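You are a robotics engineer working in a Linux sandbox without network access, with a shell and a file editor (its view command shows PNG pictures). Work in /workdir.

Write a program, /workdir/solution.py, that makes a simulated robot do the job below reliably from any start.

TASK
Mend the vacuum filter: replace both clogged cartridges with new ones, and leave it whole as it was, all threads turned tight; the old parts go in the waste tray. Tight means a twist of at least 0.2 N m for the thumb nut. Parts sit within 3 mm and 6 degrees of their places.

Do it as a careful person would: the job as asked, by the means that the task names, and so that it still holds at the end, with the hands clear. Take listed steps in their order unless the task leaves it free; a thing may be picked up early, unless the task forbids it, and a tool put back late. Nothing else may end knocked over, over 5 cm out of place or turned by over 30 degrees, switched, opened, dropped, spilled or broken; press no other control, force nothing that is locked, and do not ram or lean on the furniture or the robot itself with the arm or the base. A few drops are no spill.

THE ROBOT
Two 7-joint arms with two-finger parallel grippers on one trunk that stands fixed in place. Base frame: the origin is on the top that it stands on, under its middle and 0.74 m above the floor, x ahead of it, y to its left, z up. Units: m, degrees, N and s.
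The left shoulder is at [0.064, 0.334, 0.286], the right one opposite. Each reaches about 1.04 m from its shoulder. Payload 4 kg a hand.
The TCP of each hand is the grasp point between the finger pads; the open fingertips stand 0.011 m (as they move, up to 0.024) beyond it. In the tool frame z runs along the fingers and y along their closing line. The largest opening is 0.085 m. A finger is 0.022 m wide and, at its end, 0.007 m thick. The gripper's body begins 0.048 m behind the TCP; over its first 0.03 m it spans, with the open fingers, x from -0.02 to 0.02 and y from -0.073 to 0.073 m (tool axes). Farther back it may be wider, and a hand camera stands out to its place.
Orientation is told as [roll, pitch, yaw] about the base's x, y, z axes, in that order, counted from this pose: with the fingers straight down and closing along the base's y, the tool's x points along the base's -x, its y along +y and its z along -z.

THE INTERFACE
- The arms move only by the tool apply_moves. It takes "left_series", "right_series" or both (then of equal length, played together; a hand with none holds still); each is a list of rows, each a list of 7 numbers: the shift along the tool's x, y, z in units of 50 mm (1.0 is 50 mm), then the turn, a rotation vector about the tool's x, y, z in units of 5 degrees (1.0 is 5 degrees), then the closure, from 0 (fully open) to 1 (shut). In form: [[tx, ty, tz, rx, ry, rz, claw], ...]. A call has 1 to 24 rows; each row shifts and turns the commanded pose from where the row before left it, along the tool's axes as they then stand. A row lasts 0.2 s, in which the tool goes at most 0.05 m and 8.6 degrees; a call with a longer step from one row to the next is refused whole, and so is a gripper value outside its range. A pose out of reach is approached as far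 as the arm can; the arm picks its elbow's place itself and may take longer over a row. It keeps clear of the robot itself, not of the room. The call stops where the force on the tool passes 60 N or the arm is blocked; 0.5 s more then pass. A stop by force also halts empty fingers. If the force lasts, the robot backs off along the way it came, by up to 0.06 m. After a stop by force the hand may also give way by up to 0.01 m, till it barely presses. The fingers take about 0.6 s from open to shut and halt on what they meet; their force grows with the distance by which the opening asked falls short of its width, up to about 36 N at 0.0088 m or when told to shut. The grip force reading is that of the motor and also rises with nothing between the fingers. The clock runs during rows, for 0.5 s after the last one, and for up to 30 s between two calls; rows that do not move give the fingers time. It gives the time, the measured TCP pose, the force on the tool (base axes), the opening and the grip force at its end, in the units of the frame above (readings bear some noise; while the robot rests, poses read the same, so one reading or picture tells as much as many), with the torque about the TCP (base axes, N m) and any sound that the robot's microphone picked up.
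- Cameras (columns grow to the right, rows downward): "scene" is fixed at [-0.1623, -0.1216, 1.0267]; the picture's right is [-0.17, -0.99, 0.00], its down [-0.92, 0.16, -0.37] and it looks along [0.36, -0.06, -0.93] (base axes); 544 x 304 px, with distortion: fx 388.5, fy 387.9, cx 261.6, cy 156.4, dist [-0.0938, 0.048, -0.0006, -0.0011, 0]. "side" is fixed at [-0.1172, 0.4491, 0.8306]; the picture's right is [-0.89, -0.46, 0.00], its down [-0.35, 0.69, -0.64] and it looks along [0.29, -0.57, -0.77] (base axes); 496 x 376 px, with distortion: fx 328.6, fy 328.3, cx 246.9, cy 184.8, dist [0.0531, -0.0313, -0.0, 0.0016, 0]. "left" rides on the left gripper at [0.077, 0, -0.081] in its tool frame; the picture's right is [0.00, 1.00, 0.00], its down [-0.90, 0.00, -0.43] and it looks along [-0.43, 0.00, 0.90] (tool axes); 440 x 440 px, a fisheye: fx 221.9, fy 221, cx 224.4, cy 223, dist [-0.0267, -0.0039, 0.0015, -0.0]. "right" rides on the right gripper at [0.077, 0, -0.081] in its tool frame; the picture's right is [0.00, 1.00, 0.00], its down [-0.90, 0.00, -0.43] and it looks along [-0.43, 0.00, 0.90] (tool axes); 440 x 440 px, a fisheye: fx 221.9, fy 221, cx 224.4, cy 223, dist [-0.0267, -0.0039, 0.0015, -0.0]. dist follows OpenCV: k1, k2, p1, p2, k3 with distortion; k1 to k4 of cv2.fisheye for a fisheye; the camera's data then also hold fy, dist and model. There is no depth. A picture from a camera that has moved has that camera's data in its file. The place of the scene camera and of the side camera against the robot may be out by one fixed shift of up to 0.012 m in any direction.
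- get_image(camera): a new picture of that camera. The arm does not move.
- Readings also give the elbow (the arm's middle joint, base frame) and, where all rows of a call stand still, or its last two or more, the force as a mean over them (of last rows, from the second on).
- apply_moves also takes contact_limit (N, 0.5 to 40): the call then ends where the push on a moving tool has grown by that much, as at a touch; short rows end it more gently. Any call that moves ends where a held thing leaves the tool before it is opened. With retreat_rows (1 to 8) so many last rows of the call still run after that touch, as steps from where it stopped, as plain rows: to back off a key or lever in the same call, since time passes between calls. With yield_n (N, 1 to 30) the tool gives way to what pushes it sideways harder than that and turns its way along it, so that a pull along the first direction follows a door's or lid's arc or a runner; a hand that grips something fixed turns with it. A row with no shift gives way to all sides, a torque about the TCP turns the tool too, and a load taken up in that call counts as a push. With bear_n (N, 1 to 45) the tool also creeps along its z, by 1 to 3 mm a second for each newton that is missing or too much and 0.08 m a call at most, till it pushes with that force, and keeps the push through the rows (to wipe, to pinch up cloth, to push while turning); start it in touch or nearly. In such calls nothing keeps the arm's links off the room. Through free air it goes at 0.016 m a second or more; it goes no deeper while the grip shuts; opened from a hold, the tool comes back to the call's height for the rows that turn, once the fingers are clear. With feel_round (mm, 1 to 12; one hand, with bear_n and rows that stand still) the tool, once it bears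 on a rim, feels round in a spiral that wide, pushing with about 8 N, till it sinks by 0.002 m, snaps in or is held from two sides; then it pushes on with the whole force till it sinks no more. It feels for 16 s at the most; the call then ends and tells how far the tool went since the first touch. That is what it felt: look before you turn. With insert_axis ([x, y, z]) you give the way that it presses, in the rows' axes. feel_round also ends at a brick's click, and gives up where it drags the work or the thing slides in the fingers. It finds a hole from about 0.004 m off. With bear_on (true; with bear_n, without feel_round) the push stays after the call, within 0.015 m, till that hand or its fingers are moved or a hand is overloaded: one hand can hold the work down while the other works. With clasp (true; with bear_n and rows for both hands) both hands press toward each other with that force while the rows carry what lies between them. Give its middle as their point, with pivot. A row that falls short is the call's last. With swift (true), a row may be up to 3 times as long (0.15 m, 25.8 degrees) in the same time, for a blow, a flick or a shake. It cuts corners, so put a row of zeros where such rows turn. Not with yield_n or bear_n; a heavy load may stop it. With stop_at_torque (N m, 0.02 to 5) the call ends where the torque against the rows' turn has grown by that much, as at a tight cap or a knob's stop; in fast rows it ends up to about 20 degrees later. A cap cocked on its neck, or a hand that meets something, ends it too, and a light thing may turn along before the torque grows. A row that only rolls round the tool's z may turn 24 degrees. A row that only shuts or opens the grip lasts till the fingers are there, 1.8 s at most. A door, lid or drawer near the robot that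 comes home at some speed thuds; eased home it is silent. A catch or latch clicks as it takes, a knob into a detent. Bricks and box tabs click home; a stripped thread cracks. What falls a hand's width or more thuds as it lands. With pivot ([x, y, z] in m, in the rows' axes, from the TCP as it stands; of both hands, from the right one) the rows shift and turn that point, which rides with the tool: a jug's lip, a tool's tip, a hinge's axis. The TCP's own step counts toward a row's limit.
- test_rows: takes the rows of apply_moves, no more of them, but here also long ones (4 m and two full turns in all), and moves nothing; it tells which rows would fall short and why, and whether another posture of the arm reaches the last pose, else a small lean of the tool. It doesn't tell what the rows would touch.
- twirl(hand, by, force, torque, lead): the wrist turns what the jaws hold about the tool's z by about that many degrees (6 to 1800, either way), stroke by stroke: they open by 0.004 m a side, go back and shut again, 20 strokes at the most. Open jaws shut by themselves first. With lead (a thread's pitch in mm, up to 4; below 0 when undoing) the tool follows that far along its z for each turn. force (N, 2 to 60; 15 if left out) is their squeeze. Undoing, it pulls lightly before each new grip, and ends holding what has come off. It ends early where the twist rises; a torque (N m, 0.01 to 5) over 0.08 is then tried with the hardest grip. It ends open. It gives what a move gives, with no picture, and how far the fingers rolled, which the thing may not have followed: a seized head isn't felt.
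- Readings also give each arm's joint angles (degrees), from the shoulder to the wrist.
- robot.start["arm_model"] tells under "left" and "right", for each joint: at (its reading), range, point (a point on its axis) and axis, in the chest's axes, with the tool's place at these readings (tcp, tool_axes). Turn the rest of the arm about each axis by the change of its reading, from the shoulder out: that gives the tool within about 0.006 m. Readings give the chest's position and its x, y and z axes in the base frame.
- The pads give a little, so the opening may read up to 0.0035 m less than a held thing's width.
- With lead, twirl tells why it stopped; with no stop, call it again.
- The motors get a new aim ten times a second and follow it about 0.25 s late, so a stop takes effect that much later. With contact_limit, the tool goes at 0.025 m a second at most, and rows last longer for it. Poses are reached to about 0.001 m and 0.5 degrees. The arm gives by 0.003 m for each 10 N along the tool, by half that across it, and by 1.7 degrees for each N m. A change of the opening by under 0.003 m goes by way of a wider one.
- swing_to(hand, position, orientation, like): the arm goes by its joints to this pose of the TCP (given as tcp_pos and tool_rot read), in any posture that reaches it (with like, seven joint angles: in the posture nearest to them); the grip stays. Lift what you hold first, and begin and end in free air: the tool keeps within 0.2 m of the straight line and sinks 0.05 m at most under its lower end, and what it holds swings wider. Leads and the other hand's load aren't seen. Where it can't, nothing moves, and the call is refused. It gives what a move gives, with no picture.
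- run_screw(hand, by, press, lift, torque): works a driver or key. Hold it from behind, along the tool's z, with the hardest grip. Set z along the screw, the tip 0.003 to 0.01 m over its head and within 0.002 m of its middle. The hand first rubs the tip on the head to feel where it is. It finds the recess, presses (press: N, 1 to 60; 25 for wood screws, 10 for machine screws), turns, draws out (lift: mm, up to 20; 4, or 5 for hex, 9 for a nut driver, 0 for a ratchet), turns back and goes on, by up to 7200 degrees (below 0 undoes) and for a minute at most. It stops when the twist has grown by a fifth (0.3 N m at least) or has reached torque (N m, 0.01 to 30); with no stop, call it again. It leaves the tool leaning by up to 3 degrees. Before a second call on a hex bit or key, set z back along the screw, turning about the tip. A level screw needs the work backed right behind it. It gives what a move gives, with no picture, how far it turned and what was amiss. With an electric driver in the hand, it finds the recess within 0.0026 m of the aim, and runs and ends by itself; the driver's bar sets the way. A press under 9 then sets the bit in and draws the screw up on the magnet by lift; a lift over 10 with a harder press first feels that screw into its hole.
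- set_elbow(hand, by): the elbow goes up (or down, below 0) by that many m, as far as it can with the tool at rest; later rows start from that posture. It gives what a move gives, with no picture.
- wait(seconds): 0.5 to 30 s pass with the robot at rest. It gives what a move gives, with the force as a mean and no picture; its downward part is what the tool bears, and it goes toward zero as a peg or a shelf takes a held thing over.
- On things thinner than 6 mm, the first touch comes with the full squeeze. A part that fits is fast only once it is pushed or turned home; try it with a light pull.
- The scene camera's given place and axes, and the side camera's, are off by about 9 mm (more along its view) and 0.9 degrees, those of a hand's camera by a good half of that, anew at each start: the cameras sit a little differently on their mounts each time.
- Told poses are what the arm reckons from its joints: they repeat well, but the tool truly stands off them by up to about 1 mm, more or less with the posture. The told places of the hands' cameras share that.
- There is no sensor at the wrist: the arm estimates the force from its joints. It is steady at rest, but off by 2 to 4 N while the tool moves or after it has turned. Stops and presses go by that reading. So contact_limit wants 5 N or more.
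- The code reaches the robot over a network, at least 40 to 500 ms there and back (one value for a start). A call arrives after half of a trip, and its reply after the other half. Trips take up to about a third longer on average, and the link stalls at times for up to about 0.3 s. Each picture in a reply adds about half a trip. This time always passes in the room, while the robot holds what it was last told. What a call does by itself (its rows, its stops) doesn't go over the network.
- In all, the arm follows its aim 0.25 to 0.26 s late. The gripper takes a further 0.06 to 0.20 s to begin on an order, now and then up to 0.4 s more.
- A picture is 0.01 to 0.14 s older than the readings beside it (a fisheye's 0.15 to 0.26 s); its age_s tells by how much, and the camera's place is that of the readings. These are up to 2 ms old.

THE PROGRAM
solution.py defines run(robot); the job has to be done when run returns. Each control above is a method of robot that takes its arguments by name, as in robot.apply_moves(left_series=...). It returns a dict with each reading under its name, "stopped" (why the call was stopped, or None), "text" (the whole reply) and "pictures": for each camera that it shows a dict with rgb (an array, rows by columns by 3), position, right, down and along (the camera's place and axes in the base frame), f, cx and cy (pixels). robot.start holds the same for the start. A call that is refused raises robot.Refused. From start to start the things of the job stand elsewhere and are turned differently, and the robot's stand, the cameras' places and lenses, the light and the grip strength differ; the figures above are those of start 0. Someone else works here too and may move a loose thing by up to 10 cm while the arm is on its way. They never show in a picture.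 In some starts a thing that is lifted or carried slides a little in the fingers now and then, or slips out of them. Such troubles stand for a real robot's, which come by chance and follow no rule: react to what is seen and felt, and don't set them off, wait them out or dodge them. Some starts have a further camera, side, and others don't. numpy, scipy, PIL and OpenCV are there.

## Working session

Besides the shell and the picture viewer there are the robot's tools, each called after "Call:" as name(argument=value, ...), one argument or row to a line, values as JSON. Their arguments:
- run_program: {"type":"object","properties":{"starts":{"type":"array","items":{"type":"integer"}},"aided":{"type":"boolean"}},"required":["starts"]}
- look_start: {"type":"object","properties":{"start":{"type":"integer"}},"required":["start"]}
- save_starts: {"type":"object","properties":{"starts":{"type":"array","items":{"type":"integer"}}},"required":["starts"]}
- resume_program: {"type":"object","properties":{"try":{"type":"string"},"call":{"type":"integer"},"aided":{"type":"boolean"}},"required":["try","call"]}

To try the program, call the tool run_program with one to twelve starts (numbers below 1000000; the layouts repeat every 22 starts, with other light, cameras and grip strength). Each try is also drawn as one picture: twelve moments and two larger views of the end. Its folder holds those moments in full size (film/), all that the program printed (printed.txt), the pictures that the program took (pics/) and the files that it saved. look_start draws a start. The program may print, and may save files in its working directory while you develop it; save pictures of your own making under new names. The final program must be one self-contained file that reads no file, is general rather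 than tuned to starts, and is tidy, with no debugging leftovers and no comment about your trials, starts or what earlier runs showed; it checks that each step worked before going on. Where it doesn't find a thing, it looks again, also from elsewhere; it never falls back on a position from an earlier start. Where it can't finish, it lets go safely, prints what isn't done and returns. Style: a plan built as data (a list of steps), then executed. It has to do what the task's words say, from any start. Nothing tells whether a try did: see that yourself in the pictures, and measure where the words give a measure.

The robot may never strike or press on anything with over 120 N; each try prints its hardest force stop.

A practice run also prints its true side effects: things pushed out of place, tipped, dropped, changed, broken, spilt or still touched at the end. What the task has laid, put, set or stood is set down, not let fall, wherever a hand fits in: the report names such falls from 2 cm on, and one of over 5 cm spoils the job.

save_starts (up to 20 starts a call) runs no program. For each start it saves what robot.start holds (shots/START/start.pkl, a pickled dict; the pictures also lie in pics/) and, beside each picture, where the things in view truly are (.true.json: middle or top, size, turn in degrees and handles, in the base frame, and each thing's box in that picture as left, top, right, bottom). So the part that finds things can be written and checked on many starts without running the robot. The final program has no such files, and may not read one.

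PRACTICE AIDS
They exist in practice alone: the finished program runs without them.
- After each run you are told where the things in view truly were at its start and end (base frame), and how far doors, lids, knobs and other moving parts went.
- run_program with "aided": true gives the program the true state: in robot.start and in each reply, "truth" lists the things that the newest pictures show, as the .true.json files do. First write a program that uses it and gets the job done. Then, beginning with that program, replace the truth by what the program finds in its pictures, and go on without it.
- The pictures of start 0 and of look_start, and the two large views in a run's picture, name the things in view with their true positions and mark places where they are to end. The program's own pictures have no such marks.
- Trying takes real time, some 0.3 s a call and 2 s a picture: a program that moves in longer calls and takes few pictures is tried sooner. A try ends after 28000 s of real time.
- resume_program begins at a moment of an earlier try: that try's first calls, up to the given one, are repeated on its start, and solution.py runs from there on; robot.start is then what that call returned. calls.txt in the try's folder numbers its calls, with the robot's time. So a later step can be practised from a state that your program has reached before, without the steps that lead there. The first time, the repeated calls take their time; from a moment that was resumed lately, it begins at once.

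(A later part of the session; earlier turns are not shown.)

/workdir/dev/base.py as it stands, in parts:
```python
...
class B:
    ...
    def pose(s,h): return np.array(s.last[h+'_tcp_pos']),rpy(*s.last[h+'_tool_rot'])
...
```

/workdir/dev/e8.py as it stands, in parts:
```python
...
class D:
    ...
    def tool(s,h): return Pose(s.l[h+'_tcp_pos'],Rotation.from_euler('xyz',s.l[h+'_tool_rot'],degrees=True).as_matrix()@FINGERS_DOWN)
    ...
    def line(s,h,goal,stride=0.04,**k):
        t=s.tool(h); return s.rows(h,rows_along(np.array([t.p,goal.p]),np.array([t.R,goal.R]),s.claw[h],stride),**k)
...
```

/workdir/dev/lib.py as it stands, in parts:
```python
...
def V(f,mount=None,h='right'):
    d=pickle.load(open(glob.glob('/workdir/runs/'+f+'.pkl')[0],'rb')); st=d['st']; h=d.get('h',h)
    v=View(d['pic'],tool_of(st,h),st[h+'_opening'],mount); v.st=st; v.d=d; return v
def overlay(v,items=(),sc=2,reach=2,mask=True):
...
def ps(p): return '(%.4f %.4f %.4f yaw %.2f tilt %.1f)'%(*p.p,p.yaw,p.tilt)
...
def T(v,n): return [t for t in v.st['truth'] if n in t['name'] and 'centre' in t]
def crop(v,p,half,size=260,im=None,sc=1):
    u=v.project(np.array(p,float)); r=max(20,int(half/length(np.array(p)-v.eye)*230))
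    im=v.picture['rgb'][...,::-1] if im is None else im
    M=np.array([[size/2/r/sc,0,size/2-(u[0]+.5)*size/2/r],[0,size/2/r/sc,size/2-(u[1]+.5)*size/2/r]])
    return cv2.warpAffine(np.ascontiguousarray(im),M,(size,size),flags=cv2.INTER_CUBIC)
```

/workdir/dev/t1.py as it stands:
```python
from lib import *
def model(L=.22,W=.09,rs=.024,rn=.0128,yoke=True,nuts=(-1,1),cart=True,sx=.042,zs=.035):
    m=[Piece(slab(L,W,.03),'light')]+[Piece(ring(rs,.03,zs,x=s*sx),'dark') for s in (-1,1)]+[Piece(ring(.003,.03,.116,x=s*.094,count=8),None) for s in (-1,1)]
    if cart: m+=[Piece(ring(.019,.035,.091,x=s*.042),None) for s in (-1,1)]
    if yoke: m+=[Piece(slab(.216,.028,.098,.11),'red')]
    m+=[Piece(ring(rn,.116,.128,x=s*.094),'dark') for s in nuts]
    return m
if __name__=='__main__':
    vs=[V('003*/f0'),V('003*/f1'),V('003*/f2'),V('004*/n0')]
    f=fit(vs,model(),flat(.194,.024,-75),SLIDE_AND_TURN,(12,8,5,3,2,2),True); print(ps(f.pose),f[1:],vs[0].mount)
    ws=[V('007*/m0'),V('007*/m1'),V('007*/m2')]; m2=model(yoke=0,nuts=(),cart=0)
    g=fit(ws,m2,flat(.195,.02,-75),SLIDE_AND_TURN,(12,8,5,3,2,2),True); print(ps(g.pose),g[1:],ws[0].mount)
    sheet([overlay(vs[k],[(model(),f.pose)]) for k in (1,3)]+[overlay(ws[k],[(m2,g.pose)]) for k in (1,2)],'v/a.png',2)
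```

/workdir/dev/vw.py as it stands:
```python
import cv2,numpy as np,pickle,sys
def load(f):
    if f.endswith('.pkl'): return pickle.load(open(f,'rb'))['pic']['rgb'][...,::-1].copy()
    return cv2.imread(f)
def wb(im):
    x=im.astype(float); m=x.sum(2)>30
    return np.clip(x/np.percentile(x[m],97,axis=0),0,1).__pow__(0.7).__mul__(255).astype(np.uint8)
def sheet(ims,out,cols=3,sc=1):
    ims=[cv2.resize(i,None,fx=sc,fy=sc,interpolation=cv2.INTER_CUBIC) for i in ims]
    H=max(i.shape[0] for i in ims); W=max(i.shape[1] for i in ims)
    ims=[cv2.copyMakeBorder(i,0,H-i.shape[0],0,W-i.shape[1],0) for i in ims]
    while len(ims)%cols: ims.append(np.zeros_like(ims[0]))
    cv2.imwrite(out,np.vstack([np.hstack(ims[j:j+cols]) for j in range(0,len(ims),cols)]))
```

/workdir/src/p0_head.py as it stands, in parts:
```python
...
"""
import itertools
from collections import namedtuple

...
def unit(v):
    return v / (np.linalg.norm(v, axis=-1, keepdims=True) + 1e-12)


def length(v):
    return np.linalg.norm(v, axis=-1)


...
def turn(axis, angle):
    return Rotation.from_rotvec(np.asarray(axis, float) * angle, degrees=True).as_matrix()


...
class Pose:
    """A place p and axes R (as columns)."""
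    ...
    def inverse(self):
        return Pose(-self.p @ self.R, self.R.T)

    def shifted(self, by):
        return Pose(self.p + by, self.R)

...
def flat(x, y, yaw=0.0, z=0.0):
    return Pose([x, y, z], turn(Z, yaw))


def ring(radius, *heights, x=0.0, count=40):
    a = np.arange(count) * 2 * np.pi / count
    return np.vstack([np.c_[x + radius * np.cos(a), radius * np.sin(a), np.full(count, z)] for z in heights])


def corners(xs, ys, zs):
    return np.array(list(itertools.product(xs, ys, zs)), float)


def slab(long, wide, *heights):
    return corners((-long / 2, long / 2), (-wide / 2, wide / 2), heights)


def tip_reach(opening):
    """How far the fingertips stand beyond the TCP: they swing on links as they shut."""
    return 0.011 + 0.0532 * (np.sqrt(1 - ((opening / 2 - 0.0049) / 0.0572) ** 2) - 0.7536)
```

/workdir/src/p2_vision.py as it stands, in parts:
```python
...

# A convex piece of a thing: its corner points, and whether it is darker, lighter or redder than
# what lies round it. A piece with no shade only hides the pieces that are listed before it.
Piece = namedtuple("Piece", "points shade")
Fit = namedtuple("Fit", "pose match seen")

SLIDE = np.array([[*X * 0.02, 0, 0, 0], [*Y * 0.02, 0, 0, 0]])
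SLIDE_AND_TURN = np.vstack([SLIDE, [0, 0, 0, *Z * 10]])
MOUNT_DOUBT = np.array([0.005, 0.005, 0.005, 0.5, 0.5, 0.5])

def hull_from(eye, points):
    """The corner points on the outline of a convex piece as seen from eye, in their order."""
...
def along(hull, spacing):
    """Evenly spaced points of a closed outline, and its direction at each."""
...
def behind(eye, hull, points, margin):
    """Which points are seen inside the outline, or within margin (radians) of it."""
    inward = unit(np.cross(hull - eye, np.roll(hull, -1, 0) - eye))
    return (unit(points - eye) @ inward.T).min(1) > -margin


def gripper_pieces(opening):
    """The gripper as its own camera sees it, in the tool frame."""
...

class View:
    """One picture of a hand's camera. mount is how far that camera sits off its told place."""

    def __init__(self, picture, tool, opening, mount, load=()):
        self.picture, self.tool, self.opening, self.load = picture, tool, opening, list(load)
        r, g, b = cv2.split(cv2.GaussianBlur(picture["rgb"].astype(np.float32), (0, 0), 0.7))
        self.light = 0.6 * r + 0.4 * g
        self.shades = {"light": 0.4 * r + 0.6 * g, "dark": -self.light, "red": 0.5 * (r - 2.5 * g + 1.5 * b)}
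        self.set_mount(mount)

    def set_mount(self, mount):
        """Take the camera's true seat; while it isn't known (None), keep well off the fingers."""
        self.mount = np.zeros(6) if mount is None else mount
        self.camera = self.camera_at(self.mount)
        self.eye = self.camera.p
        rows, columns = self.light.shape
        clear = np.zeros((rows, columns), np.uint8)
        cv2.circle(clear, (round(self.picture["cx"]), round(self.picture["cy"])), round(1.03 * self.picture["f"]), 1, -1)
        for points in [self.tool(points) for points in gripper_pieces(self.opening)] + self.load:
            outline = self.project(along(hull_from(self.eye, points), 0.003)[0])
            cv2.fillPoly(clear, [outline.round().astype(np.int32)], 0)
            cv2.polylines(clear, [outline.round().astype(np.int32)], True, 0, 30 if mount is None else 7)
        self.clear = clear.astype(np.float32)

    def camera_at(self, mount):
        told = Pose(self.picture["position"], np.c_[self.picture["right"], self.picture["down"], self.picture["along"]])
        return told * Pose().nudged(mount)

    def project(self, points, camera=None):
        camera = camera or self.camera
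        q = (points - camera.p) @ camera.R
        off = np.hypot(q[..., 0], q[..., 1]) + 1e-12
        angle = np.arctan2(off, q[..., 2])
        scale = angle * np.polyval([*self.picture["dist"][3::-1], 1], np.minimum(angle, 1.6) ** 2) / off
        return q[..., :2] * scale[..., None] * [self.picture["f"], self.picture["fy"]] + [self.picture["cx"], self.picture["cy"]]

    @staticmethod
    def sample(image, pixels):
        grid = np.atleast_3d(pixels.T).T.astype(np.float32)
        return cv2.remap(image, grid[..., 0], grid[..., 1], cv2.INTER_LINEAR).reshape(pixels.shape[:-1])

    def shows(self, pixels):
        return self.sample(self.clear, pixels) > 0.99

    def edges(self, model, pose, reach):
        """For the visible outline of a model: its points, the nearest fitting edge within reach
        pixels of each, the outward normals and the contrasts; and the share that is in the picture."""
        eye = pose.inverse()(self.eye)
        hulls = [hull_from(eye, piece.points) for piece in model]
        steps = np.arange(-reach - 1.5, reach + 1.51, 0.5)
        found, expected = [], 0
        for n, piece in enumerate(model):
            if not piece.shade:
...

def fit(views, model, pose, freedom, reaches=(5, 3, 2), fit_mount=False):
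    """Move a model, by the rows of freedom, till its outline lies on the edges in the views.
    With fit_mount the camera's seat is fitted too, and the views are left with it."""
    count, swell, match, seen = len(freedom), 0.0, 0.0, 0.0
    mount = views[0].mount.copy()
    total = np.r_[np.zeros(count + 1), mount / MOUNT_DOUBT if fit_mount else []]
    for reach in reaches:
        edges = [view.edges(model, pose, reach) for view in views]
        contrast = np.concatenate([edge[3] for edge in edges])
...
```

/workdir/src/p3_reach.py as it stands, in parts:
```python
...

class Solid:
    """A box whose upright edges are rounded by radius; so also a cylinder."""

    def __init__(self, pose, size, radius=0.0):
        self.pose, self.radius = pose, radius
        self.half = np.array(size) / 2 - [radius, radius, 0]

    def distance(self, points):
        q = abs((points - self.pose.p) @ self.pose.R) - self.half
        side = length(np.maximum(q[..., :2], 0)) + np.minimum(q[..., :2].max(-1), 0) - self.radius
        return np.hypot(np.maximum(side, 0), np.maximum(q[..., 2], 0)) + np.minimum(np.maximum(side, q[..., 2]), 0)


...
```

View /workdir/v/a.png

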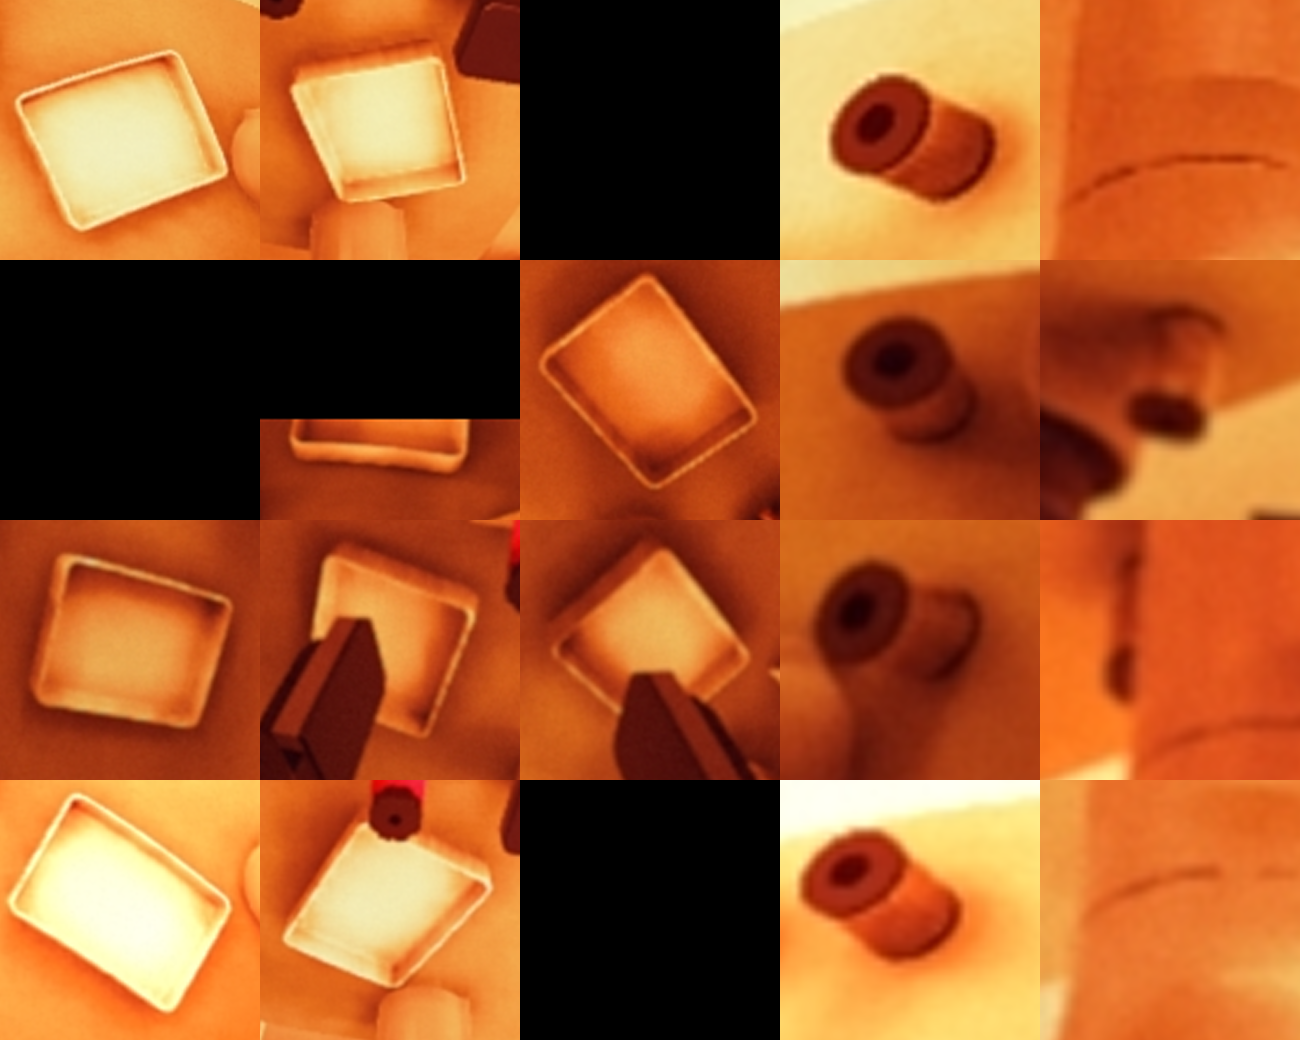

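```bash
cd /workdir && cat dev/e7.py | head -50; cut -c1-220 runs/010_start1/printed.txt | head -90
```

```text
def run(robot):
    b=B(robot); h='right'; b.claw[h]=0.5
    b.up(robot.wait(seconds=0.5))
    def T(): return [(t['centre'],t['yaw']) for t in b.last['truth'] if t['name'] in('thumb nut','filter manifold')][:2]
    def rows(rr,**k):
        r=b.up(robot.apply_moves(right_series=rr,**k)); l=b.last
        ts=[l['right_ft_torque'][2]]+[robot.wait(seconds=s)['right_ft_torque'][2] for s in (0.5,0.5,1,0.5)]
        print(l['right_tool_rot'][2],ts,l['right_opening'],T(),(r['stopped'] or '')[:60],[x for x in extra(r)[1:] if 'allow' not in x and 'stopped' not in x])
    Z=[0]*6
    rows([Z+[.52]]*3)
    rows([Z+[1]]*3)
    for i in range(14):
        rows([[0,0,0,0,0,1,1]]*2+[Z+[1]]*2)
    rows([Z+[.52]]*3)
    for i in range(2):
        rows([[0,0,0,0,0,1,.52]]*2+[Z+[.52]]*2)
    for i in range(2):
        rows([[0,0,0,0,0,-1,.52]]*2+[Z+[.52]]*2)
160.1 [0.19, 0.16, 0.18, 0.16, 0.12] 0.0408 [([0.194, 0.024, 0.058], -75.0), ([0.17, 0.115, 0.119], -169.0)]  []
160.4 [0.13, 0.52, 0.34, 0.55, 0.51] 0.026 [([0.194, 0.024, 0.058], -75.0), ([0.17, 0.115, 0.119], -169.0)]  []
150.7 [0.27, 0.24, 0.2, 0.13, 0.31] 0.0268 [([0.194, 0.024, 0.058], -75.0), ([0.17, 0.115, 0.119], -172.0)]  []
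140.5 [0.21, 0.26, 0.24, 0.39, 0.37] 0.0268 [([0.194, 0.024, 0.058], -75.0), ([0.169, 0.115, 0.119], -172.0)]  []
130.2 [0.11, -0.18, -0.08, -0.04, -0.04] 0.0264 [([0.194, 0.024, 0.058], -75.0), ([0.169, 0.115, 0.119], -172.0)]  []
120.8 [0.39, 0.25, 0.28, 0.13, 0.39] 0.0248 [([0.194, 0.024, 0.058], -75.0), ([0.169, 0.115, 0.119], -172.0)]  []
111.3 [0.82, 0.55, 0.59, 0.27, 0.43] 0.0256 [([0.193, 0.024, 0.058], -75.0), ([0.169, 0.115, 0.119], -177.0)]  []
100.8 [0.32, 0.17, 0.39, 0.41, 0.02] 0.0264 [([0.194, 0.024, 0.058], -75.0), ([0.169, 0.115, 0.119], -178.0)]  []
90.7 [0.35, 0.3, 0.0, 0.14, 0.44] 0.0268 [([0.194, 0.024, 0.058], -75.0), ([0.169, 0.115, 0.119], -179.0)]  []
80.2 [0.16, 0.28, -0.05, -0.08, 0.0] 0.0264 [([0.194, 0.024, 0.058], -75.0), ([0.169, 0.115, 0.119], -179.0)]  []
70.2 [0.36, -0.04, 0.19, 0.07, -0.12] 0.0252 [([0.194, 0.024, 0.058], -75.0), ([0.169, 0.115, 0.119], -179.0)]  []
61.0 [0.68, 0.37, 0.32, 0.65, 0.19] 0.026 [([0.194, 0.024, 0.058], -75.0), ([0.169, 0.115, 0.119], -179.0)]  []
50.8 [0.23, -0.02, 0.15, -0.16, 0.38] 0.0268 [([0.194, 0.024, 0.058], -75.0), ([0.17, 0.115, 0.119], -180.0)]  []
40.4 [0.28, 0.2, -0.24, -0.35, 0.03] 0.0268 [([0.194, 0.024, 0.058], -75.0), ([0.17, 0.115, 0.119], -180.0)]  []
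40.3 [0.06, -0.23, -0.05, -0.23, 0.2] 0.0268 [([0.194, 0.024, 0.058], -75.0), ([0.17, 0.115, 0.119], -180.0)]  ["right hand out of reach, approached as far as the arm can: row 1 (row 1: the arm would meet the robot's bod
40.2 [0.38, 0.27, -0.24, -0.17, 0.15] 0.0268 [([0.194, 0.024, 0.058], -75.0), ([0.17, 0.115, 0.119], -180.0)]  ["right hand out of reach, approached as far as the arm can: row 1 (row 1: the arm would meet the robot's bod
40.2 [0.05, 0.07, 0.05, 0.0, -0.01] 0.0408 [([0.194, 0.024, 0.058], -75.0), ([0.17, 0.115, 0.119], -179.0)]  []
40.2 [-0.01, -0.01, 0.03, 0.01, 0.03] 0.0408 [([0.194, 0.024, 0.058], -75.0), ([0.17, 0.115, 0.119], -179.0)]  ["right hand out of reach, approached as far as the arm can: row 1 (row 1: the arm would meet the robot's bod
40.2 [0.04, 0.05, 0.07, 0.05, 0.03] 0.0408 [([0.194, 0.024, 0.058], -75.0), ([0.17, 0.115, 0.119], -179.0)]  ["right hand out of reach, approached as far as the arm can: row 1 (row 1: the arm would meet the robot's body;
50.0 [0.04, 0.03, 0.04, 0.01, 0.0] 0.0408 [([0.194, 0.024, 0.058], -75.0), ([0.17, 0.115, 0.119], -179.0)]  []
60.4 [0.14, 0.11, 0.12, 0.1, 0.11] 0.0408 [([0.194, 0.024, 0.058], -75.0), ([0.17, 0.115, 0.119], -179.0)]  []
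```

```bash
cd /workdir && cat dev/e6.py | head -40; cut -c1-200 runs/009_start1/printed.txt | head -60; echo; cat dev/e5.py;  cut -c1-330 runs/008_start1/printed.txt | tail -32
```

```text
def run(robot):
    b=B(robot); h='right'; b.claw[h]=0.5
    b.up(robot.wait(seconds=0.5))
    def T(): return [(t['centre'],t['yaw']) for t in b.last['truth'] if t['name'] in('thumb nut','filter manifold')][:2]
    r=b.up(robot.twirl(hand=h,by=720,lead=1.0,force=20,torque=0.25)); b.st(h,'tw'); print(extra(r)); print(T())
    def rows(rr,**k):
        r=b.up(robot.apply_moves(right_series=rr,**k)); l=b.last
        print(l['t'],l['right_tcp_pos'],l['right_tool_rot'],l['right_force'],l['right_ft_torque'],l['right_opening'],T(),(r['stopped'] or '')[:60],[x for x in extra(r)[1:] if 'allow' not in x and 'stopped' not in x])
    Z=[0]*6
    rows([Z+[.52]]*3); rows([Z+[.52]]*3)
    rows([Z+[1]]*3); rows([Z+[1]]*3)
    for i in range(7):
        rows([[0,0,0,0,0,0.4,1]]+[Z+[1]]*3)
    for i in range(3):
        rows([[0,0,0,0,0,1,1]]+[Z+[1]]*3)
    rows([Z+[1]]*3)
    rows([Z+[.52]]*3); rows([Z+[.52]]*3)
tw t 427.2 [0.1701, 0.1147, 0.1412] [-0.2, -0.8, -170.8] F [0.4, -8.1, -2.0] T [1.33, 0.28, 0.15] o 0.0408 0.0 the twist at the wrist rose to the torque asked for None
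['t: 427.2', 'fingers rolled: 270.0', 'strokes: 4', 'stopped: the twist at the wrist rose to the torque asked for']
[([0.194, 0.024, 0.058], -75.0), ([0.17, 0.115, 0.119], -141.0)]
428.4 [0.1701, 0.1147, 0.1412] [-0.2, -0.8, -170.8] [0.4, -8.1, -2.1] [1.34, 0.28, 0.17] 0.0408 [([0.194, 0.024, 0.058], -75.0), ([0.17, 0.115, 0.119], -141.0)]  []
429.7 [0.1701, 0.1147, 0.1412] [-0.2, -0.8, -170.8] [0.4, -8.1, -2.1] [1.35, 0.26, 0.19] 0.0408 [([0.194, 0.024, 0.058], -75.0), ([0.17, 0.115, 0.119], -141.0)]  []
431.3 [0.17, 0.1147, 0.1413] [-0.2, -0.8, -170.7] [0.9, -6.5, -2.2] [1.18, 0.23, 0.14] 0.026 [([0.194, 0.024, 0.058], -75.0), ([0.17, 0.115, 0.119], -141.0)]  []
432.6 [0.17, 0.1147, 0.1412] [-0.2, -0.8, -170.6] [0.3, -9.3, -1.5] [1.62, 0.14, 0.26] 0.026 [([0.194, 0.024, 0.058], -75.0), ([0.17, 0.115, 0.119], -141.0)]  []
434.1 [0.17, 0.1147, 0.1412] [-0.2, -0.8, -172.2] [1.1, -9.3, -1.0] [1.82, 0.11, 0.3] 0.026 [([0.194, 0.024, 0.058], -75.0), ([0.17, 0.115, 0.119], -143.0)]  []
435.5 [0.17, 0.1147, 0.1411] [-0.1, -0.8, -174.3] [0.5, -10.8, 1.6] [1.73, 0.24, 0.19] 0.026 [([0.194, 0.024, 0.058], -75.0), ([0.17, 0.115, 0.119], -145.0)]  []
437.0 [0.17, 0.1147, 0.141] [-0.1, -0.7, -176.1] [1.3, -8.0, -0.7] [1.44, 0.23, 0.2] 0.026 [([0.194, 0.024, 0.058], -75.0), ([0.17, 0.115, 0.119], -147.0)]  []
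438.4 [0.17, 0.1147, 0.141] [0.0, -0.7, -178.4] [0.4, -10.2, 1.8] [1.26, 0.09, 0.29] 0.026 [([0.194, 0.024, 0.058], -75.0), ([0.17, 0.115, 0.119], -149.0)]  []
439.9 [0.17, 0.1147, 0.1409] [0.0, -0.7, 179.7] [0.3, -9.6, -0.3] [1.27, 0.11, 0.33] 0.026 [([0.194, 0.024, 0.058], -75.0), ([0.17, 0.115, 0.119], -151.0)]  []
442.3 [0.17, 0.1147, 0.1409] [0.0, -0.7, 177.8] [1.1, -8.6, -1.3] [1.13, 0.15, 0.44] 0.026 [([0.194, 0.024, 0.058], -75.0), ([0.17, 0.115, 0.119], -153.0)]  []
443.7 [0.1699, 0.1147, 0.141] [-0.1, -0.7, 175.7] [2.0, -8.2, -1.5] [1.25, 0.24, 0.23] 0.026 [([0.194, 0.024, 0.058], -75.0), ([0.17, 0.115, 0.119], -155.0)]  []
445.2 [0.1699, 0.1147, 0.1411] [0.0, -0.7, 170.7] [1.0, -8.5, -2.8] [1.63, 0.07, 0.49] 0.026 [([0.194, 0.024, 0.058], -75.0), ([0.17, 0.115, 0.119], -160.0)]  []
446.6 [0.1699, 0.1148, 0.1411] [0.0, -0.7, 165.7] [2.6, -7.8, -2.1] [1.0, 0.54, 0.37] 0.026 [([0.194, 0.024, 0.058], -75.0), ([0.17, 0.115, 0.119], -165.0)]  []
448.1 [0.1699, 0.1148, 0.1412] [0.0, -0.6, 160.9] [1.4, -9.7, -0.9] [1.77, 0.01, 0.56] 0.026 [([0.194, 0.024, 0.058], -75.0), ([0.17, 0.115, 0.119], -169.0)]  []
449.4 [0.1699, 0.1148, 0.1412] [-0.1, -0.6, 160.6] [1.0, -8.6, -1.0] [1.13, 0.15, 0.42] 0.026 [([0.194, 0.024, 0.058], -75.0), ([0.17, 0.115, 0.119], -169.0)]  []
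451.6 [0.1707, 0.1149, 0.1409] [0.0, -0.6, 160.1] [0.3, -9.5, -2.0] [1.45, 0.12, 0.24] 0.0408 [([0.194, 0.024, 0.058], -75.0), ([0.17, 0.115, 0.119], -169.0)]  []
452.9 [0.1706, 0.1149, 0.1411] [-0.1, -0.6, 160.1] [0.6, -9.7, -2.2] [1.49, 0.21, 0.22] 0.0408 [([0.194, 0.024, 0.058], -75.0), ([0.17, 0.115, 0.119], -169.0)]  []

def run(robot):
    b=B(robot); h='right'; b.claw[h]=1.0
    def exact(p,R=None):
        b.move(h,p,R,step=0.02); b.move(h,p,R,hold=1)
    r=b.swing('left',[0.15,0.66,0.36],rpy(0,0,-105),like=[-75,10,0,85,0,85,0]); print(r['t'],r['left_tcp_pos'],r['left_joint angles'],extra(r))
    N=np.array([0.1694,0.1145]); R=rpy(0,0,60)
    b.move(h,[*N,0.17],R,hold=2); b.shot(h,'p0'); print(tr(b.last,['nut']),b.last['right_tcp_pos'])
    for d in ([0.003,0],[0.0015,0],[-0.0015,0],[0,0.0015],[0,-0.0015],[0,0]):
        exact([*(N+d),0.149],R)
        r=b.move(h,[*(N+d),0.136],R,contact_limit=6,step=0.001); b.st(h,str(d)); print(tr(b.last,['nut'])[0])
        if d!=[0,0]: b.move(h,[*(N+d),0.149],R)
    r=b.up(robot.twirl(hand=h,by=1800,lead=1.0,force=20,torque=0.3)); b.st(h,'tw'); print(extra(r)); print(tr(b.last,['nut','manif']))
    r=b.up(robot.twirl(hand=h,by=900,lead=1.0,force=20,torque=0.3)); b.st(h,'tw'); print(extra(r)); print(tr(b.last,['nut','manif']))
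    b.shot(h,'p1')
232.4 [0.15, 0.6601, 0.36] [-68.6, 3.9, 7.0, 92.7, -0.6, 83.5, 0.4] ['t: 232.4']
[('thumb nut', [0.169, 0.114, 0.148], 150.0, 2), ('thumb nut', [0.218, -0.067, 0.119], -75.0, 0)] [0.1693, 0.1141, 0.1697]
STOP stopped in row 8 (right hand): the force on the tool changed by as much as was asked; the commanded pose now lies on the row's line, as far along as the tool got
[0.003, 0] t 239.2 [0.1722, 0.115, 0.1465] [-0.2, 0.1, 59.7] F [0.5, 0.3, 0.4] T [0.07, 0.15, -0.13] o 0.0268 39.8 stopped in row 8 (right hand): the force on the tool changed by as much as was asked; the commanded pose now lies on the row's line, as far along as the tool got None
('thumb nut', [0.172, 0.115, 0.125], 150.0, 1)
STOP stopped in row 8 (right hand): the force on the tool changed by as much as was asked; the commanded pose now lies on the row's line, as far along as the tool got
[0.0015, 0] t 244.2 [0.17, 0.1149, 0.1459] [-0.5, 0.2, 59.7] F [0.2, 0.3, 0.1] T [0.07, -0.12, -0.05] o 0.0268 40.0 stopped in row 8 (right hand): the force on the tool changed by as much as was asked; the commanded pose now lies on the row's line, as far along as the tool got None
('thumb nut', [0.17, 0.115, 0.125], 149.0, 0)
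STOP stopped in row 8 (right hand): the force on the tool changed by as much as was asked; the commanded pose now lies on the row's line, as far along as the tool got
[-0.0015, 0] t 249.2 [0.1697, 0.1144, 0.1466] [-0.1, 0.0, 59.7] F [3.5, -0.5, -0.3] T [0.18, -0.05, 0.16] o 0.0268 39.6 stopped in row 8 (right hand): the force on the tool changed by as much as was asked; the commanded pose now lies on the row's line, as far along as the tool got None
('thumb nut', [0.169, 0.114, 0.125], 149.0, 2)
STOP stopped in row 3 (right hand): the force on the tool changed by as much as was asked; the commanded pose now lies on the row's line, as far along as the tool got
[0, 0.0015] t 253.4 [0.17, 0.1153, 0.1478] [0.0, 0.2, 60.1] F [0.5, 0.5, 1.0] T [-0.03, 0.18, 0.05] o 0.0268 39.8 stopped in row 3 (right hand): the force on the tool changed by as much as was asked; the commanded pose now lies on the row's line, as far along as the tool got None
('thumb nut', [0.169, 0.115, 0.126], 150.0, 1)
STOP stopped in row 5 (right hand): the force on the tool changed by as much as was asked; the commanded pose now lies on the row's line, as far along as the tool got
[0, -0.0015] t 257.9 [0.1697, 0.114, 0.1472] [0.0, 0.2, 60.0] F [-0.7, 0.6, 1.2] T [0.02, -0.28, 0.16] o 0.0268 39.7 stopped in row 5 (right hand): the force on the tool changed by as much as was asked; the commanded pose now lies on the row's line, as far along as the tool got None
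('thumb nut', [0.169, 0.114, 0.126], 150.0, 5)
STOP stopped in row 4 (right hand): the force on the tool changed by as much as was asked; the commanded pose now lies on the row's line, as far along as the tool got
[0, 0] t 262.4 [0.1696, 0.1146, 0.1466] [0.0, 0.1, 60.0] F [0.1, 0.0, 0.7] T [-0.05, 0.03, 0.11] o 0.0268 39.6 stopped in row 4 (right hand): the force on the tool changed by as much as was asked; the commanded pose now lies on the row's line, as far along as the tool got None
('thumb nut', [0.169, 0.115, 0.125], 150.0, 2)
tw t 327.5 [0.17, 0.1144, 0.1441] [0.3, 0.2, 109.4] F [-1.4, -7.1, -1.6] T [1.18, -0.01, 0.1] o 0.0408 0.1 None None
['t: 327.5', 'fingers rolled: 1030.0', 'strokes: 6']
[('filter manifold', [0.194, 0.024, 0.058], -75.0, 0), ('thumb nut', [0.169, 0.115, 0.122], -160.0, 0), ('thumb nut', [0.218, -0.067, 0.119], -75.0, 0)]
tw t 386.8 [0.1696, 0.1141, 0.1416] [0.8, 0.0, 69.3] F [-2.0, -6.9, 0.1] T [1.19, -0.24, 0.15] o 0.0408 0.0 None None
['t: 386.8', 'fingers rolled: 760.0', 'strokes: 5']
[('filter manifold', [0.194, 0.024, 0.058], -75.0, 0), ('thumb nut', [0.169, 0.115, 0.12], 160.0, 0), ('thumb nut', [0.218, -0.067, 0.119], -75.0, 0)]
```

```bash
cd /workdir/dev && cat > t5.py <<'E'
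from t1 import *
M={}
for s in (0,2,4,20):
    vs=[V(f'011_start{s}/cal{i}') for i in range(3)]
    t=T(vs[1],'manif')[0]
    f=fit(vs,model(),flat(t['centre'][0]+.004,t['centre'][1]-.003,t['yaw']+2),SLIDE_AND_TURN,(12,8,5,3,2,2),True); print(s,t['centre'],t['yaw'],ps(f.pose),np.round(f[1:],2),vs[0].mount)
    M[s]=vs[0].mount
    v=V(f'011_start{s}/mid',M[s]); t=T(v,'leaf')[0]; P=flat(*t['centre'][:2],t['yaw'])
    res=[]
    for yt in np.arange(.03,.1,.004):
      for zb in (0,.005,.01):
        m=[Piece(np.vstack([corners((-.21,.21),[-.0965],[zb]),corners((-.21,.21),[yt],[.265])]),'light')]
        g=fit([v]+vs,m,P,SLIDE_AND_TURN,(6,3,2)); res.append((round(g.match,3),round(yt,3),zb,(g.pose.p-P.p).round(4).tolist(),round(g.pose.yaw-P.yaw,1)))
    print(sorted(res)[-3:])
pickle.dump(M,open('mounts.pkl','wb'))
E
python3 t5.py
```

```text
0 [0.163, -0.109, 0.058] -101.0 (0.1626 -0.1096 0.0000 yaw -101.87 tilt 0.0) [0.81 0.99] [ 0.0007  0.0001 -0.0085  0.3081  0.155   0.0591]
[(np.float64(0.729), np.float64(0.046), 0.005, [0.0005, -0.0023, 0.0], np.float64(-0.3)), (np.float64(0.767), np.float64(0.054), 0.005, [0.0005, -0.0014, 0.0], np.float64(-0.3)), (np.float64(0.773), np.float64(0.05), 0.005, [0.0005, -0.0022, 0.0], np.float64(-0.3))]
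2 [0.149, 0.131, 0.058] -105.0 (0.1488 0.1324 0.0000 yaw -104.29 tilt 0.0) [0.93 1.  ] [-0.0026  0.0079 -0.0023 -0.0164  0.2911  0.0922]
[(np.float64(0.948), np.float64(0.058), 0.005, [0.0009, 0.0035, 0.0], np.float64(0.7)), (np.float64(0.975), np.float64(0.05), 0.005, [0.001, 0.0026, 0.0], np.float64(0.7)), (np.float64(0.983), np.float64(0.054), 0.005, [0.001, 0.003, 0.0], np.float64(0.7))]
4 [0.168, -0.056, 0.058] -84.0 (0.1683 -0.0562 0.0000 yaw -84.36 tilt 0.0) [0.93 1.  ] [-0.002   0.0021  0.0099 -0.2571  0.1881  0.07  ]
[(np.float64(0.901), np.float64(0.058), 0.005, [-0.0004, 0.0006, 0.0], np.float64(-0.0)), (np.float64(0.915), np.float64(0.05), 0.005, [-0.0003, -0.0001, 0.0], np.float64(-0.1)), (np.float64(0.935), np.float64(0.054), 0.005, [-0.0002, 0.0001, 0.0], np.float64(-0.1))]
20 [0.146, -0.093, 0.058] -85.0 (0.1458 -0.0926 0.0000 yaw -84.25 tilt 0.0) [0.82 1.  ] [ 0.0057  0.0022  0.0027 -0.1164  0.1631  0.0698]
[(np.float64(0.759), np.float64(0.05), 0.01, [-0.001, -0.001, 0.0], np.float64(0.5)), (np.float64(0.766), np.float64(0.054), 0.01, [-0.001, -0.0005, 0.0], np.float64(0.6)), (np.float64(0.79), np.float64(0.058), 0.01, [-0.0012, -0.0002, 0.0], np.float64(0.6))]
```

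```bash
cd /workdir && cp -r src src_old && python3 - <<'E'
s=open('src/p0_head.py').read()
s=s.replace("import itertools\n","import copy\nimport itertools\n")
s=s.replace('''def tip_reach(''','''def grid(xs, ys, step):
    """Points on the bench, between the limits xs and ys."""
    return corners(np.arange(xs[0], xs[1] + 1e-6, step), np.arange(ys[0], ys[1] + 1e-6, step), [0])


class Solid:
    """A box whose upright edges are rounded by radius; so also a cylinder."""

    def __init__(self, pose, size, radius=0.0):
        self.pose, self.size, self.radius = pose, size, radius
        self.half = np.array(size) / 2 - [radius, radius, 0]

    def moved(self, pose):
        return Solid(pose * self.pose, self.size, self.radius)

    def points(self):
        inner = corners(*zip(-self.half, self.half))
        return self.pose((inner[:, None] + ring(self.radius, 0, count=12)).reshape(-1, 3))

    def distance(self, points):
        x, y, z = np.moveaxis(abs((points - self.pose.p) @ self.pose.R) - self.half, -1, 0)
        side = np.hypot(np.maximum(x, 0), np.maximum(y, 0)) + np.minimum(np.maximum(x, y), 0) - self.radius
        return np.hypot(np.maximum(side, 0), np.maximum(z, 0)) + np.minimum(np.maximum(side, z), 0)


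def standing(size, radius=0.0, x=0.0, y=0.0):
    return Solid(Pose([x, y, size[2] / 2]), size, radius)


def rod(a, b, radius):
    a, b = np.array(a, float), np.array(b, float)
    axes = Rotation.align_vectors([b - a], [Z])[0].as_matrix()
    return Solid(Pose((a + b) / 2, axes), (2 * radius, 2 * radius, length(b - a)), radius)


def tip_reach(''')
open('src/p0_head.py','w').write(s)
E
cat > src/p1_parts.py <<'E'
# ---------------------------------------------------------------- the things

# A convex piece of a thing's outline: its corner points, and whether it shows as darker, lighter
# or redder than what lies round it, or as a thin dark line. A piece with no shade only hides.
Piece = namedtuple("Piece", "points shade")

# A kind of thing, about the middle of its foot: its size, the solids to keep clear of, its outline,
# and the turn after which it looks the same (0 if it is round).
Kind = namedtuple("Kind", "size body outline period")

# A part's place on the manifold: how far along it, the height of the part's foot when it is home,
# and the height from which it has to be lowered straight.
Slot = namedtuple("Slot", "x home entry")


def round_kind(width, height, *outline):
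    return Kind((width, width, height), [standing((width, width, height), width / 2)], list(outline), 0)


SEAT, STUD, STUD_TOP, ENDS = 0.042, 0.094, 0.116, (1, -1)
TRAY_FLOOR = 0.004

NUT = round_kind(0.027, 0.018, Piece(ring(0.0128, 0.006, 0.018), "dark"))
BOWL = round_kind(0.056, 0.068, Piece(ring(0.027, 0.001), "line"), Piece(ring(0.014, 0.068), "dark"))
CLOGGED = round_kind(0.038, 0.056, Piece(ring(0.019, 0, 0.056), "dark"))
FRESH = round_kind(0.038, 0.056, Piece(ring(0.019, 0, 0.003), "dark"), Piece(ring(0.013, 0.003, 0.053), None),
                   Piece(ring(0.019, 0.053, 0.056), "dark"))
YOKE = Kind((0.216, 0.028, 0.012), [standing((0.216, 0.028, 0.012))], [Piece(slab(0.216, 0.028, 0, 0.012), "red")], 180)
MANIFOLD = Kind((0.264, 0.09, STUD_TOP),
                [standing((0.22, 0.09, 0.03)), standing((0.264, 0.016, 0.024))]
                + [standing((0.006, 0.006, STUD_TOP), 0.003, end * STUD) for end in ENDS]
                + [standing((0.016, 0.016, 0.05), 0.008, end * SEAT) for end in ENDS],
                [Piece(slab(0.22, 0.09, 0.03), "light")]
                + [Piece(ring(0.024, 0.03, 0.035, x=end * SEAT), "dark") for end in ENDS]
                + [Piece(ring(0.003, 0.03, STUD_TOP, x=end * STUD, count=8), None) for end in ENDS], 180)
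TRAY = Kind((0.16, 0.12, 0.03),
            [standing((0.006, 0.12, 0.03), x=end * 0.077) for end in ENDS]
            + [standing((0.16, 0.006, 0.03), y=end * 0.057) for end in ENDS],
            [Piece(Solid(Pose(0.03 * Z), (0.16, 0.12, 0), 0.01).points(), "light")], 180)
LEAFLET = Kind((0.42, 0.193, 0.265),
               [standing((0.42, 0.193, 0.006)), Solid(Pose([0, -0.021, 0.135], turn(X, -30)), (0.42, 0.01, 0.3))],
               [Piece(np.array([[x, *edge] for x in (-0.21, 0.21) for edge in ((-0.0965, 0.005), (0.054, 0.265))]), "light")], 360)

NUT_SLOTS = [Slot(end * STUD, 0.11, STUD_TOP) for end in ENDS]
BOWL_SLOTS = [Slot(end * SEAT, 0.03, 0.091) for end in ENDS]
CARTRIDGE_SLOTS = [Slot(end * SEAT, 0.035, 0.053) for end in ENDS]
INVENTORY = {
    "manifold": (MANIFOLD, None), "leaflet": (LEAFLET, None), "tray": (TRAY, None),
    "yoke": (YOKE, Slot(0.0, 0.098, STUD_TOP)),
    **{f"{name} {n}": (kind, slot)
       for name, kind, slots in [("nut", NUT, NUT_SLOTS), ("bowl", BOWL, BOWL_SLOTS),
                                 ("old cartridge", CLOGGED, CARTRIDGE_SLOTS), ("new cartridge", FRESH, CARTRIDGE_SLOTS)]
       for n, slot in enumerate(slots, 1)},
}


E
python3 - <<'E'
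s=open('/workdir/src/p2_vision.py').read()
a=s.index('# A convex piece'); b=s.index('Fit = named')
s=s[:a]+s[b:]
a=s.index('class View:'); b=s.index('    def camera_at')
s=s[:a]+'''class View:
    """One picture of a hand's camera. mount is how far that camera sits off its told place,
    or None while that isn't known."""

    def __init__(self, picture, tool, opening, mount):
        self.picture, self.tool, self.calibrated = picture, tool, mount is not None
        self.hidden = [tool(points) for points in gripper_pieces(opening)]
        r, g, b = cv2.split(cv2.GaussianBlur(picture["rgb"].astype(np.float32), (0, 0), 0.7))
        self.light = 0.6 * r + 0.4 * g
        self.shades = {"light": 0.4 * r + 0.6 * g, "dark": -self.light, "line": -self.light,
                       "red": 0.5 * (r - 2.5 * g + 1.5 * b)}
        self.set_mount(mount if self.calibrated else np.zeros(6))

    def set_mount(self, mount):
        self.mount, self.camera = mount, self.camera_at(mount)
        self.eye = self.camera.p
        clear = np.zeros(self.light.shape, np.uint8)
        cv2.circle(clear, (round(self.picture["cx"]), round(self.picture["cy"])), round(1.03 * self.picture["f"]), 1, -1)
        for points in self.hidden:
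            outline = [self.project(along(hull_from(self.eye, points), 0.003)[0]).round().astype(np.int32)]
            cv2.fillPoly(clear, outline, 0)
            cv2.polylines(clear, outline, True, 0, 7 if mount.any() else 24)
        self.clear = clear.astype(np.float32)

    def without(self, hidden):
        """The same view, blind where these convex sets of points show."""
        view = copy.copy(self)
        view.hidden = self.hidden + hidden
        view.set_mount(self.mount)
        return view

'''+s[b:]
a=s.index('    def edges('); b=s.index('def fit(')
s=s[:a]+'''    def outline(self, model, pose, spacing=0.014):
        """For each piece of a model: its shade, and those points of its outline that the other
        pieces leave free, with their pixels and outward normals."""
        eye = pose.inverse()(self.eye)
        hulls = [hull_from(eye, piece.points) for piece in model]
        middles = pose([piece.points.mean(0) for piece in model])
        front = middles[:, 2] - 0.02 * length(middles - self.eye)
        for n, piece in enumerate(model):
            if not piece.shade:
                continue
            points, direction = along(hulls[n], spacing * length(middles[n] - self.eye))
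            free = np.ones(len(points), bool)
            for k, other in enumerate(model):
                alike = other.shade == piece.shade
                if k != n and other.shade != "line" and (alike or front[k] > front[n]):
                    free &= ~behind(eye, hulls[k], points, 0.004 if alike else 0.015)
            if free.any():
                pixels = self.project(pose(points[free]))
                tangents = unit(self.project(pose(points[free] + 1e-4 * direction[free])) - pixels)
                yield piece.shade, points[free], pixels, tangents[:, ::-1] * [1, -1]

    def contrast(self, shade, pixels, normals, width=1.0):
        """How clearly an edge of this shade runs through each pixel; nan where that can't be seen."""
        image = self.shades[shade]
        across = normals * (width + (shade == "line"))
        inner, outer = self.sample(image, pixels - across), self.sample(image, pixels + across)
        drop = 1.5 * (self.sample(image, pixels) - np.maximum(inner, outer)) if shade == "line" else inner - outer
        shown = self.shows(pixels - across) & self.shows(pixels + across)
        return np.where(shown, drop, np.nan), self.sample(self.light, pixels) + 25

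    def edges(self, model, pose, reach):
        """For the visible outline of a model: its points, the nearest fitting edge within reach
        pixels of each, the outward normals and the contrasts; and the share that is in the picture."""
        steps = np.arange(-reach - 0.5, reach + 0.51, 0.5)
        found, expected = [], 0
        for shade, points, pixels, normals in self.outline(model, pose):
            expected += len(points)
            shown = self.shows(pixels + 2 * normals) & self.shows(pixels - 2 * normals)
            if not shown.any():
                continue
            points, pixels, normals = points[shown], pixels[shown], normals[shown]
            drop, light = self.contrast(shade, pixels[:, None] + steps[:, None] * normals[:, None], normals[:, None])
            drop, each = np.nan_to_num(drop), np.arange(len(points))
            best = 1 + (drop * (1 - 0.4 * (steps / reach) ** 2))[:, 1:-1].argmax(1)
            before, peak, after = (drop[each, best + k] for k in (-1, 0, 1))
            shift = steps[best] + np.clip(0.25 * (after - before) / (2 * peak - before - after + 1e-6), -0.5, 0.5)
            found.append((points, pixels + shift[:, None] * normals, normals, peak / light[each, best]))
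        if not found:
            return np.zeros((0, 3)), np.zeros((0, 2)), np.zeros((0, 2)), np.zeros(0), 0.0
        columns = [np.concatenate(column) for column in zip(*found)]
        return (*columns, len(columns[0]) / expected)


'''+s[b:]
s+='''def scan(view, model, attitudes, tiles, count=4):
    """The likeliest few poses of a model that rests in one of the attitudes on one of the tiles."""
    guesses = []
    for tile in tiles:
        shifts = grid((-TILE / 2, TILE / 2), (-TILE / 2, TILE / 2), 0.011 * length(tile - view.eye))
        shifts = shifts[view.shows(view.project(tile + shifts))]
        if not len(shifts):
            continue
        for attitude in attitudes:
            pose, votes = attitude.shifted(tile), []
            for shade, points, pixels, normals in view.outline(model, pose, 0.05):
                slopes = np.array([view.project(pose(points) + 1e-3 * axis) - pixels for axis in (X, Y)]) * 1e3
                moved = (pixels + np.tensordot(shifts[:, :2], slopes, 1)).astype(np.float32)
                drop, light = view.contrast(shade, moved, normals.astype(np.float32), 2.0)
                votes.append(np.nan_to_num(np.clip(drop / light / 0.3, -0.3, 1)))
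            if votes:
                score = np.hstack(votes).mean(1)
                guesses.append((score.max(), pose.shifted(shifts[score.argmax()])))
    return [pose for _, pose in sorted(guesses, key=lambda guess: -guess[0])[:count]]


'''
s=s.replace("MOUNT_DOUBT = np","TILE = 0.1\nMOUNT_DOUBT = np")
open('/workdir/src/p2_vision.py','w').write(s)
s=open('/workdir/src/p3_reach.py').read()
a=s.index('class Solid'); b=s.index('POST = ')
open('/workdir/src/p3_reach.py','w').write(s[:a]+s[b:])
E
cd dev && cat > t6.py <<'E'
from lib import *
import time
ws=[V('007*/m0'),V('007*/m1'),V('007*/m2')]
g=fit(ws,MANIFOLD.outline,flat(.195,.02,-75),SLIDE_AND_TURN,(12,8,5,3,2,2),True); print(ps(g.pose),g[1:],ws[0].mount); M=ws[0].mount
def tp(t,k): return flat(*t['centre'][:2],t['yaw'],t['centre'][2]-k.size[2]/2)
ims=[]
for n,w,k in (('bowl1_n','bowl',BOWL),('bowl-1_n','bowl',BOWL),('bowl1_f','bowl',BOWL),('bowl1_c','bowl',BOWL),('nut_n','nut',NUT),('nut_c','nut',NUT),('bowl1_f','new',FRESH),('old1_c','clog',CLOGGED)):
    v=V('007*/'+n,M); t=min(T(v,w),key=lambda t:length(np.array(t['centre'])-v.tool.p)); P=tp(t,k)
    f=fit([v],k.outline,P,SLIDE); print(n,t['centre'],ps(f.pose),np.round(f[1:],2))
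    ims.append(crop(v,t['centre'],k.size[2]*.6+.01,330,overlay(v,[(k.outline,f.pose)],4)[::-1,::-1],4))
    ims.append(crop(v,t['centre'],k.size[2]*.6+.01,330))
sheet(ims,'/workdir/v/a.png',4)
E
python3 t6.py
```

```text
(0.1943 0.0196 0.0000 yaw -74.61 tilt 0.0) (np.float64(0.8654546400847357), np.float64(0.9783549783549783)) [-0.0037  0.0007 -0.001  -0.342   0.0336  0.2252]
bowl1_n [0.259, -0.17, 0.034] (0.2587 -0.1710 0.0000 yaw -89.00 tilt 0.0) [0.57 1.  ]
bowl-1_n [0.05, 0.166, 0.034] (0.0498 0.1654 0.0000 yaw -87.00 tilt 0.0) [0.57 1.  ]
bowl1_f [0.259, -0.17, 0.034] (0.2587 -0.1714 0.0000 yaw -89.00 tilt 0.0) [0.55 1.  ]
bowl1_c [0.26, -0.171, 0.173] (0.2596 -0.1716 0.1390 yaw -90.00 tilt 0.0) [0.42 1.  ]
nut_n [0.1, 0.16, 0.009] (0.1002 0.1595 0.0000 yaw 108.00 tilt 0.0) [0.83 1.  ]
nut_c [0.1, 0.16, 0.179] (0.1005 0.1603 0.1700 yaw 107.00 tilt 0.0) [0.57 0.43]
bowl1_f [0.137, -0.267, 0.028] (0.1357 -0.2694 0.0000 yaw -70.00 tilt 0.0) [1.   0.43]
old1_c [0.201, 0.234, 0.173] (0.2003 0.2341 0.1450 yaw -95.00 tilt 0.0) [0.72 0.55]
```

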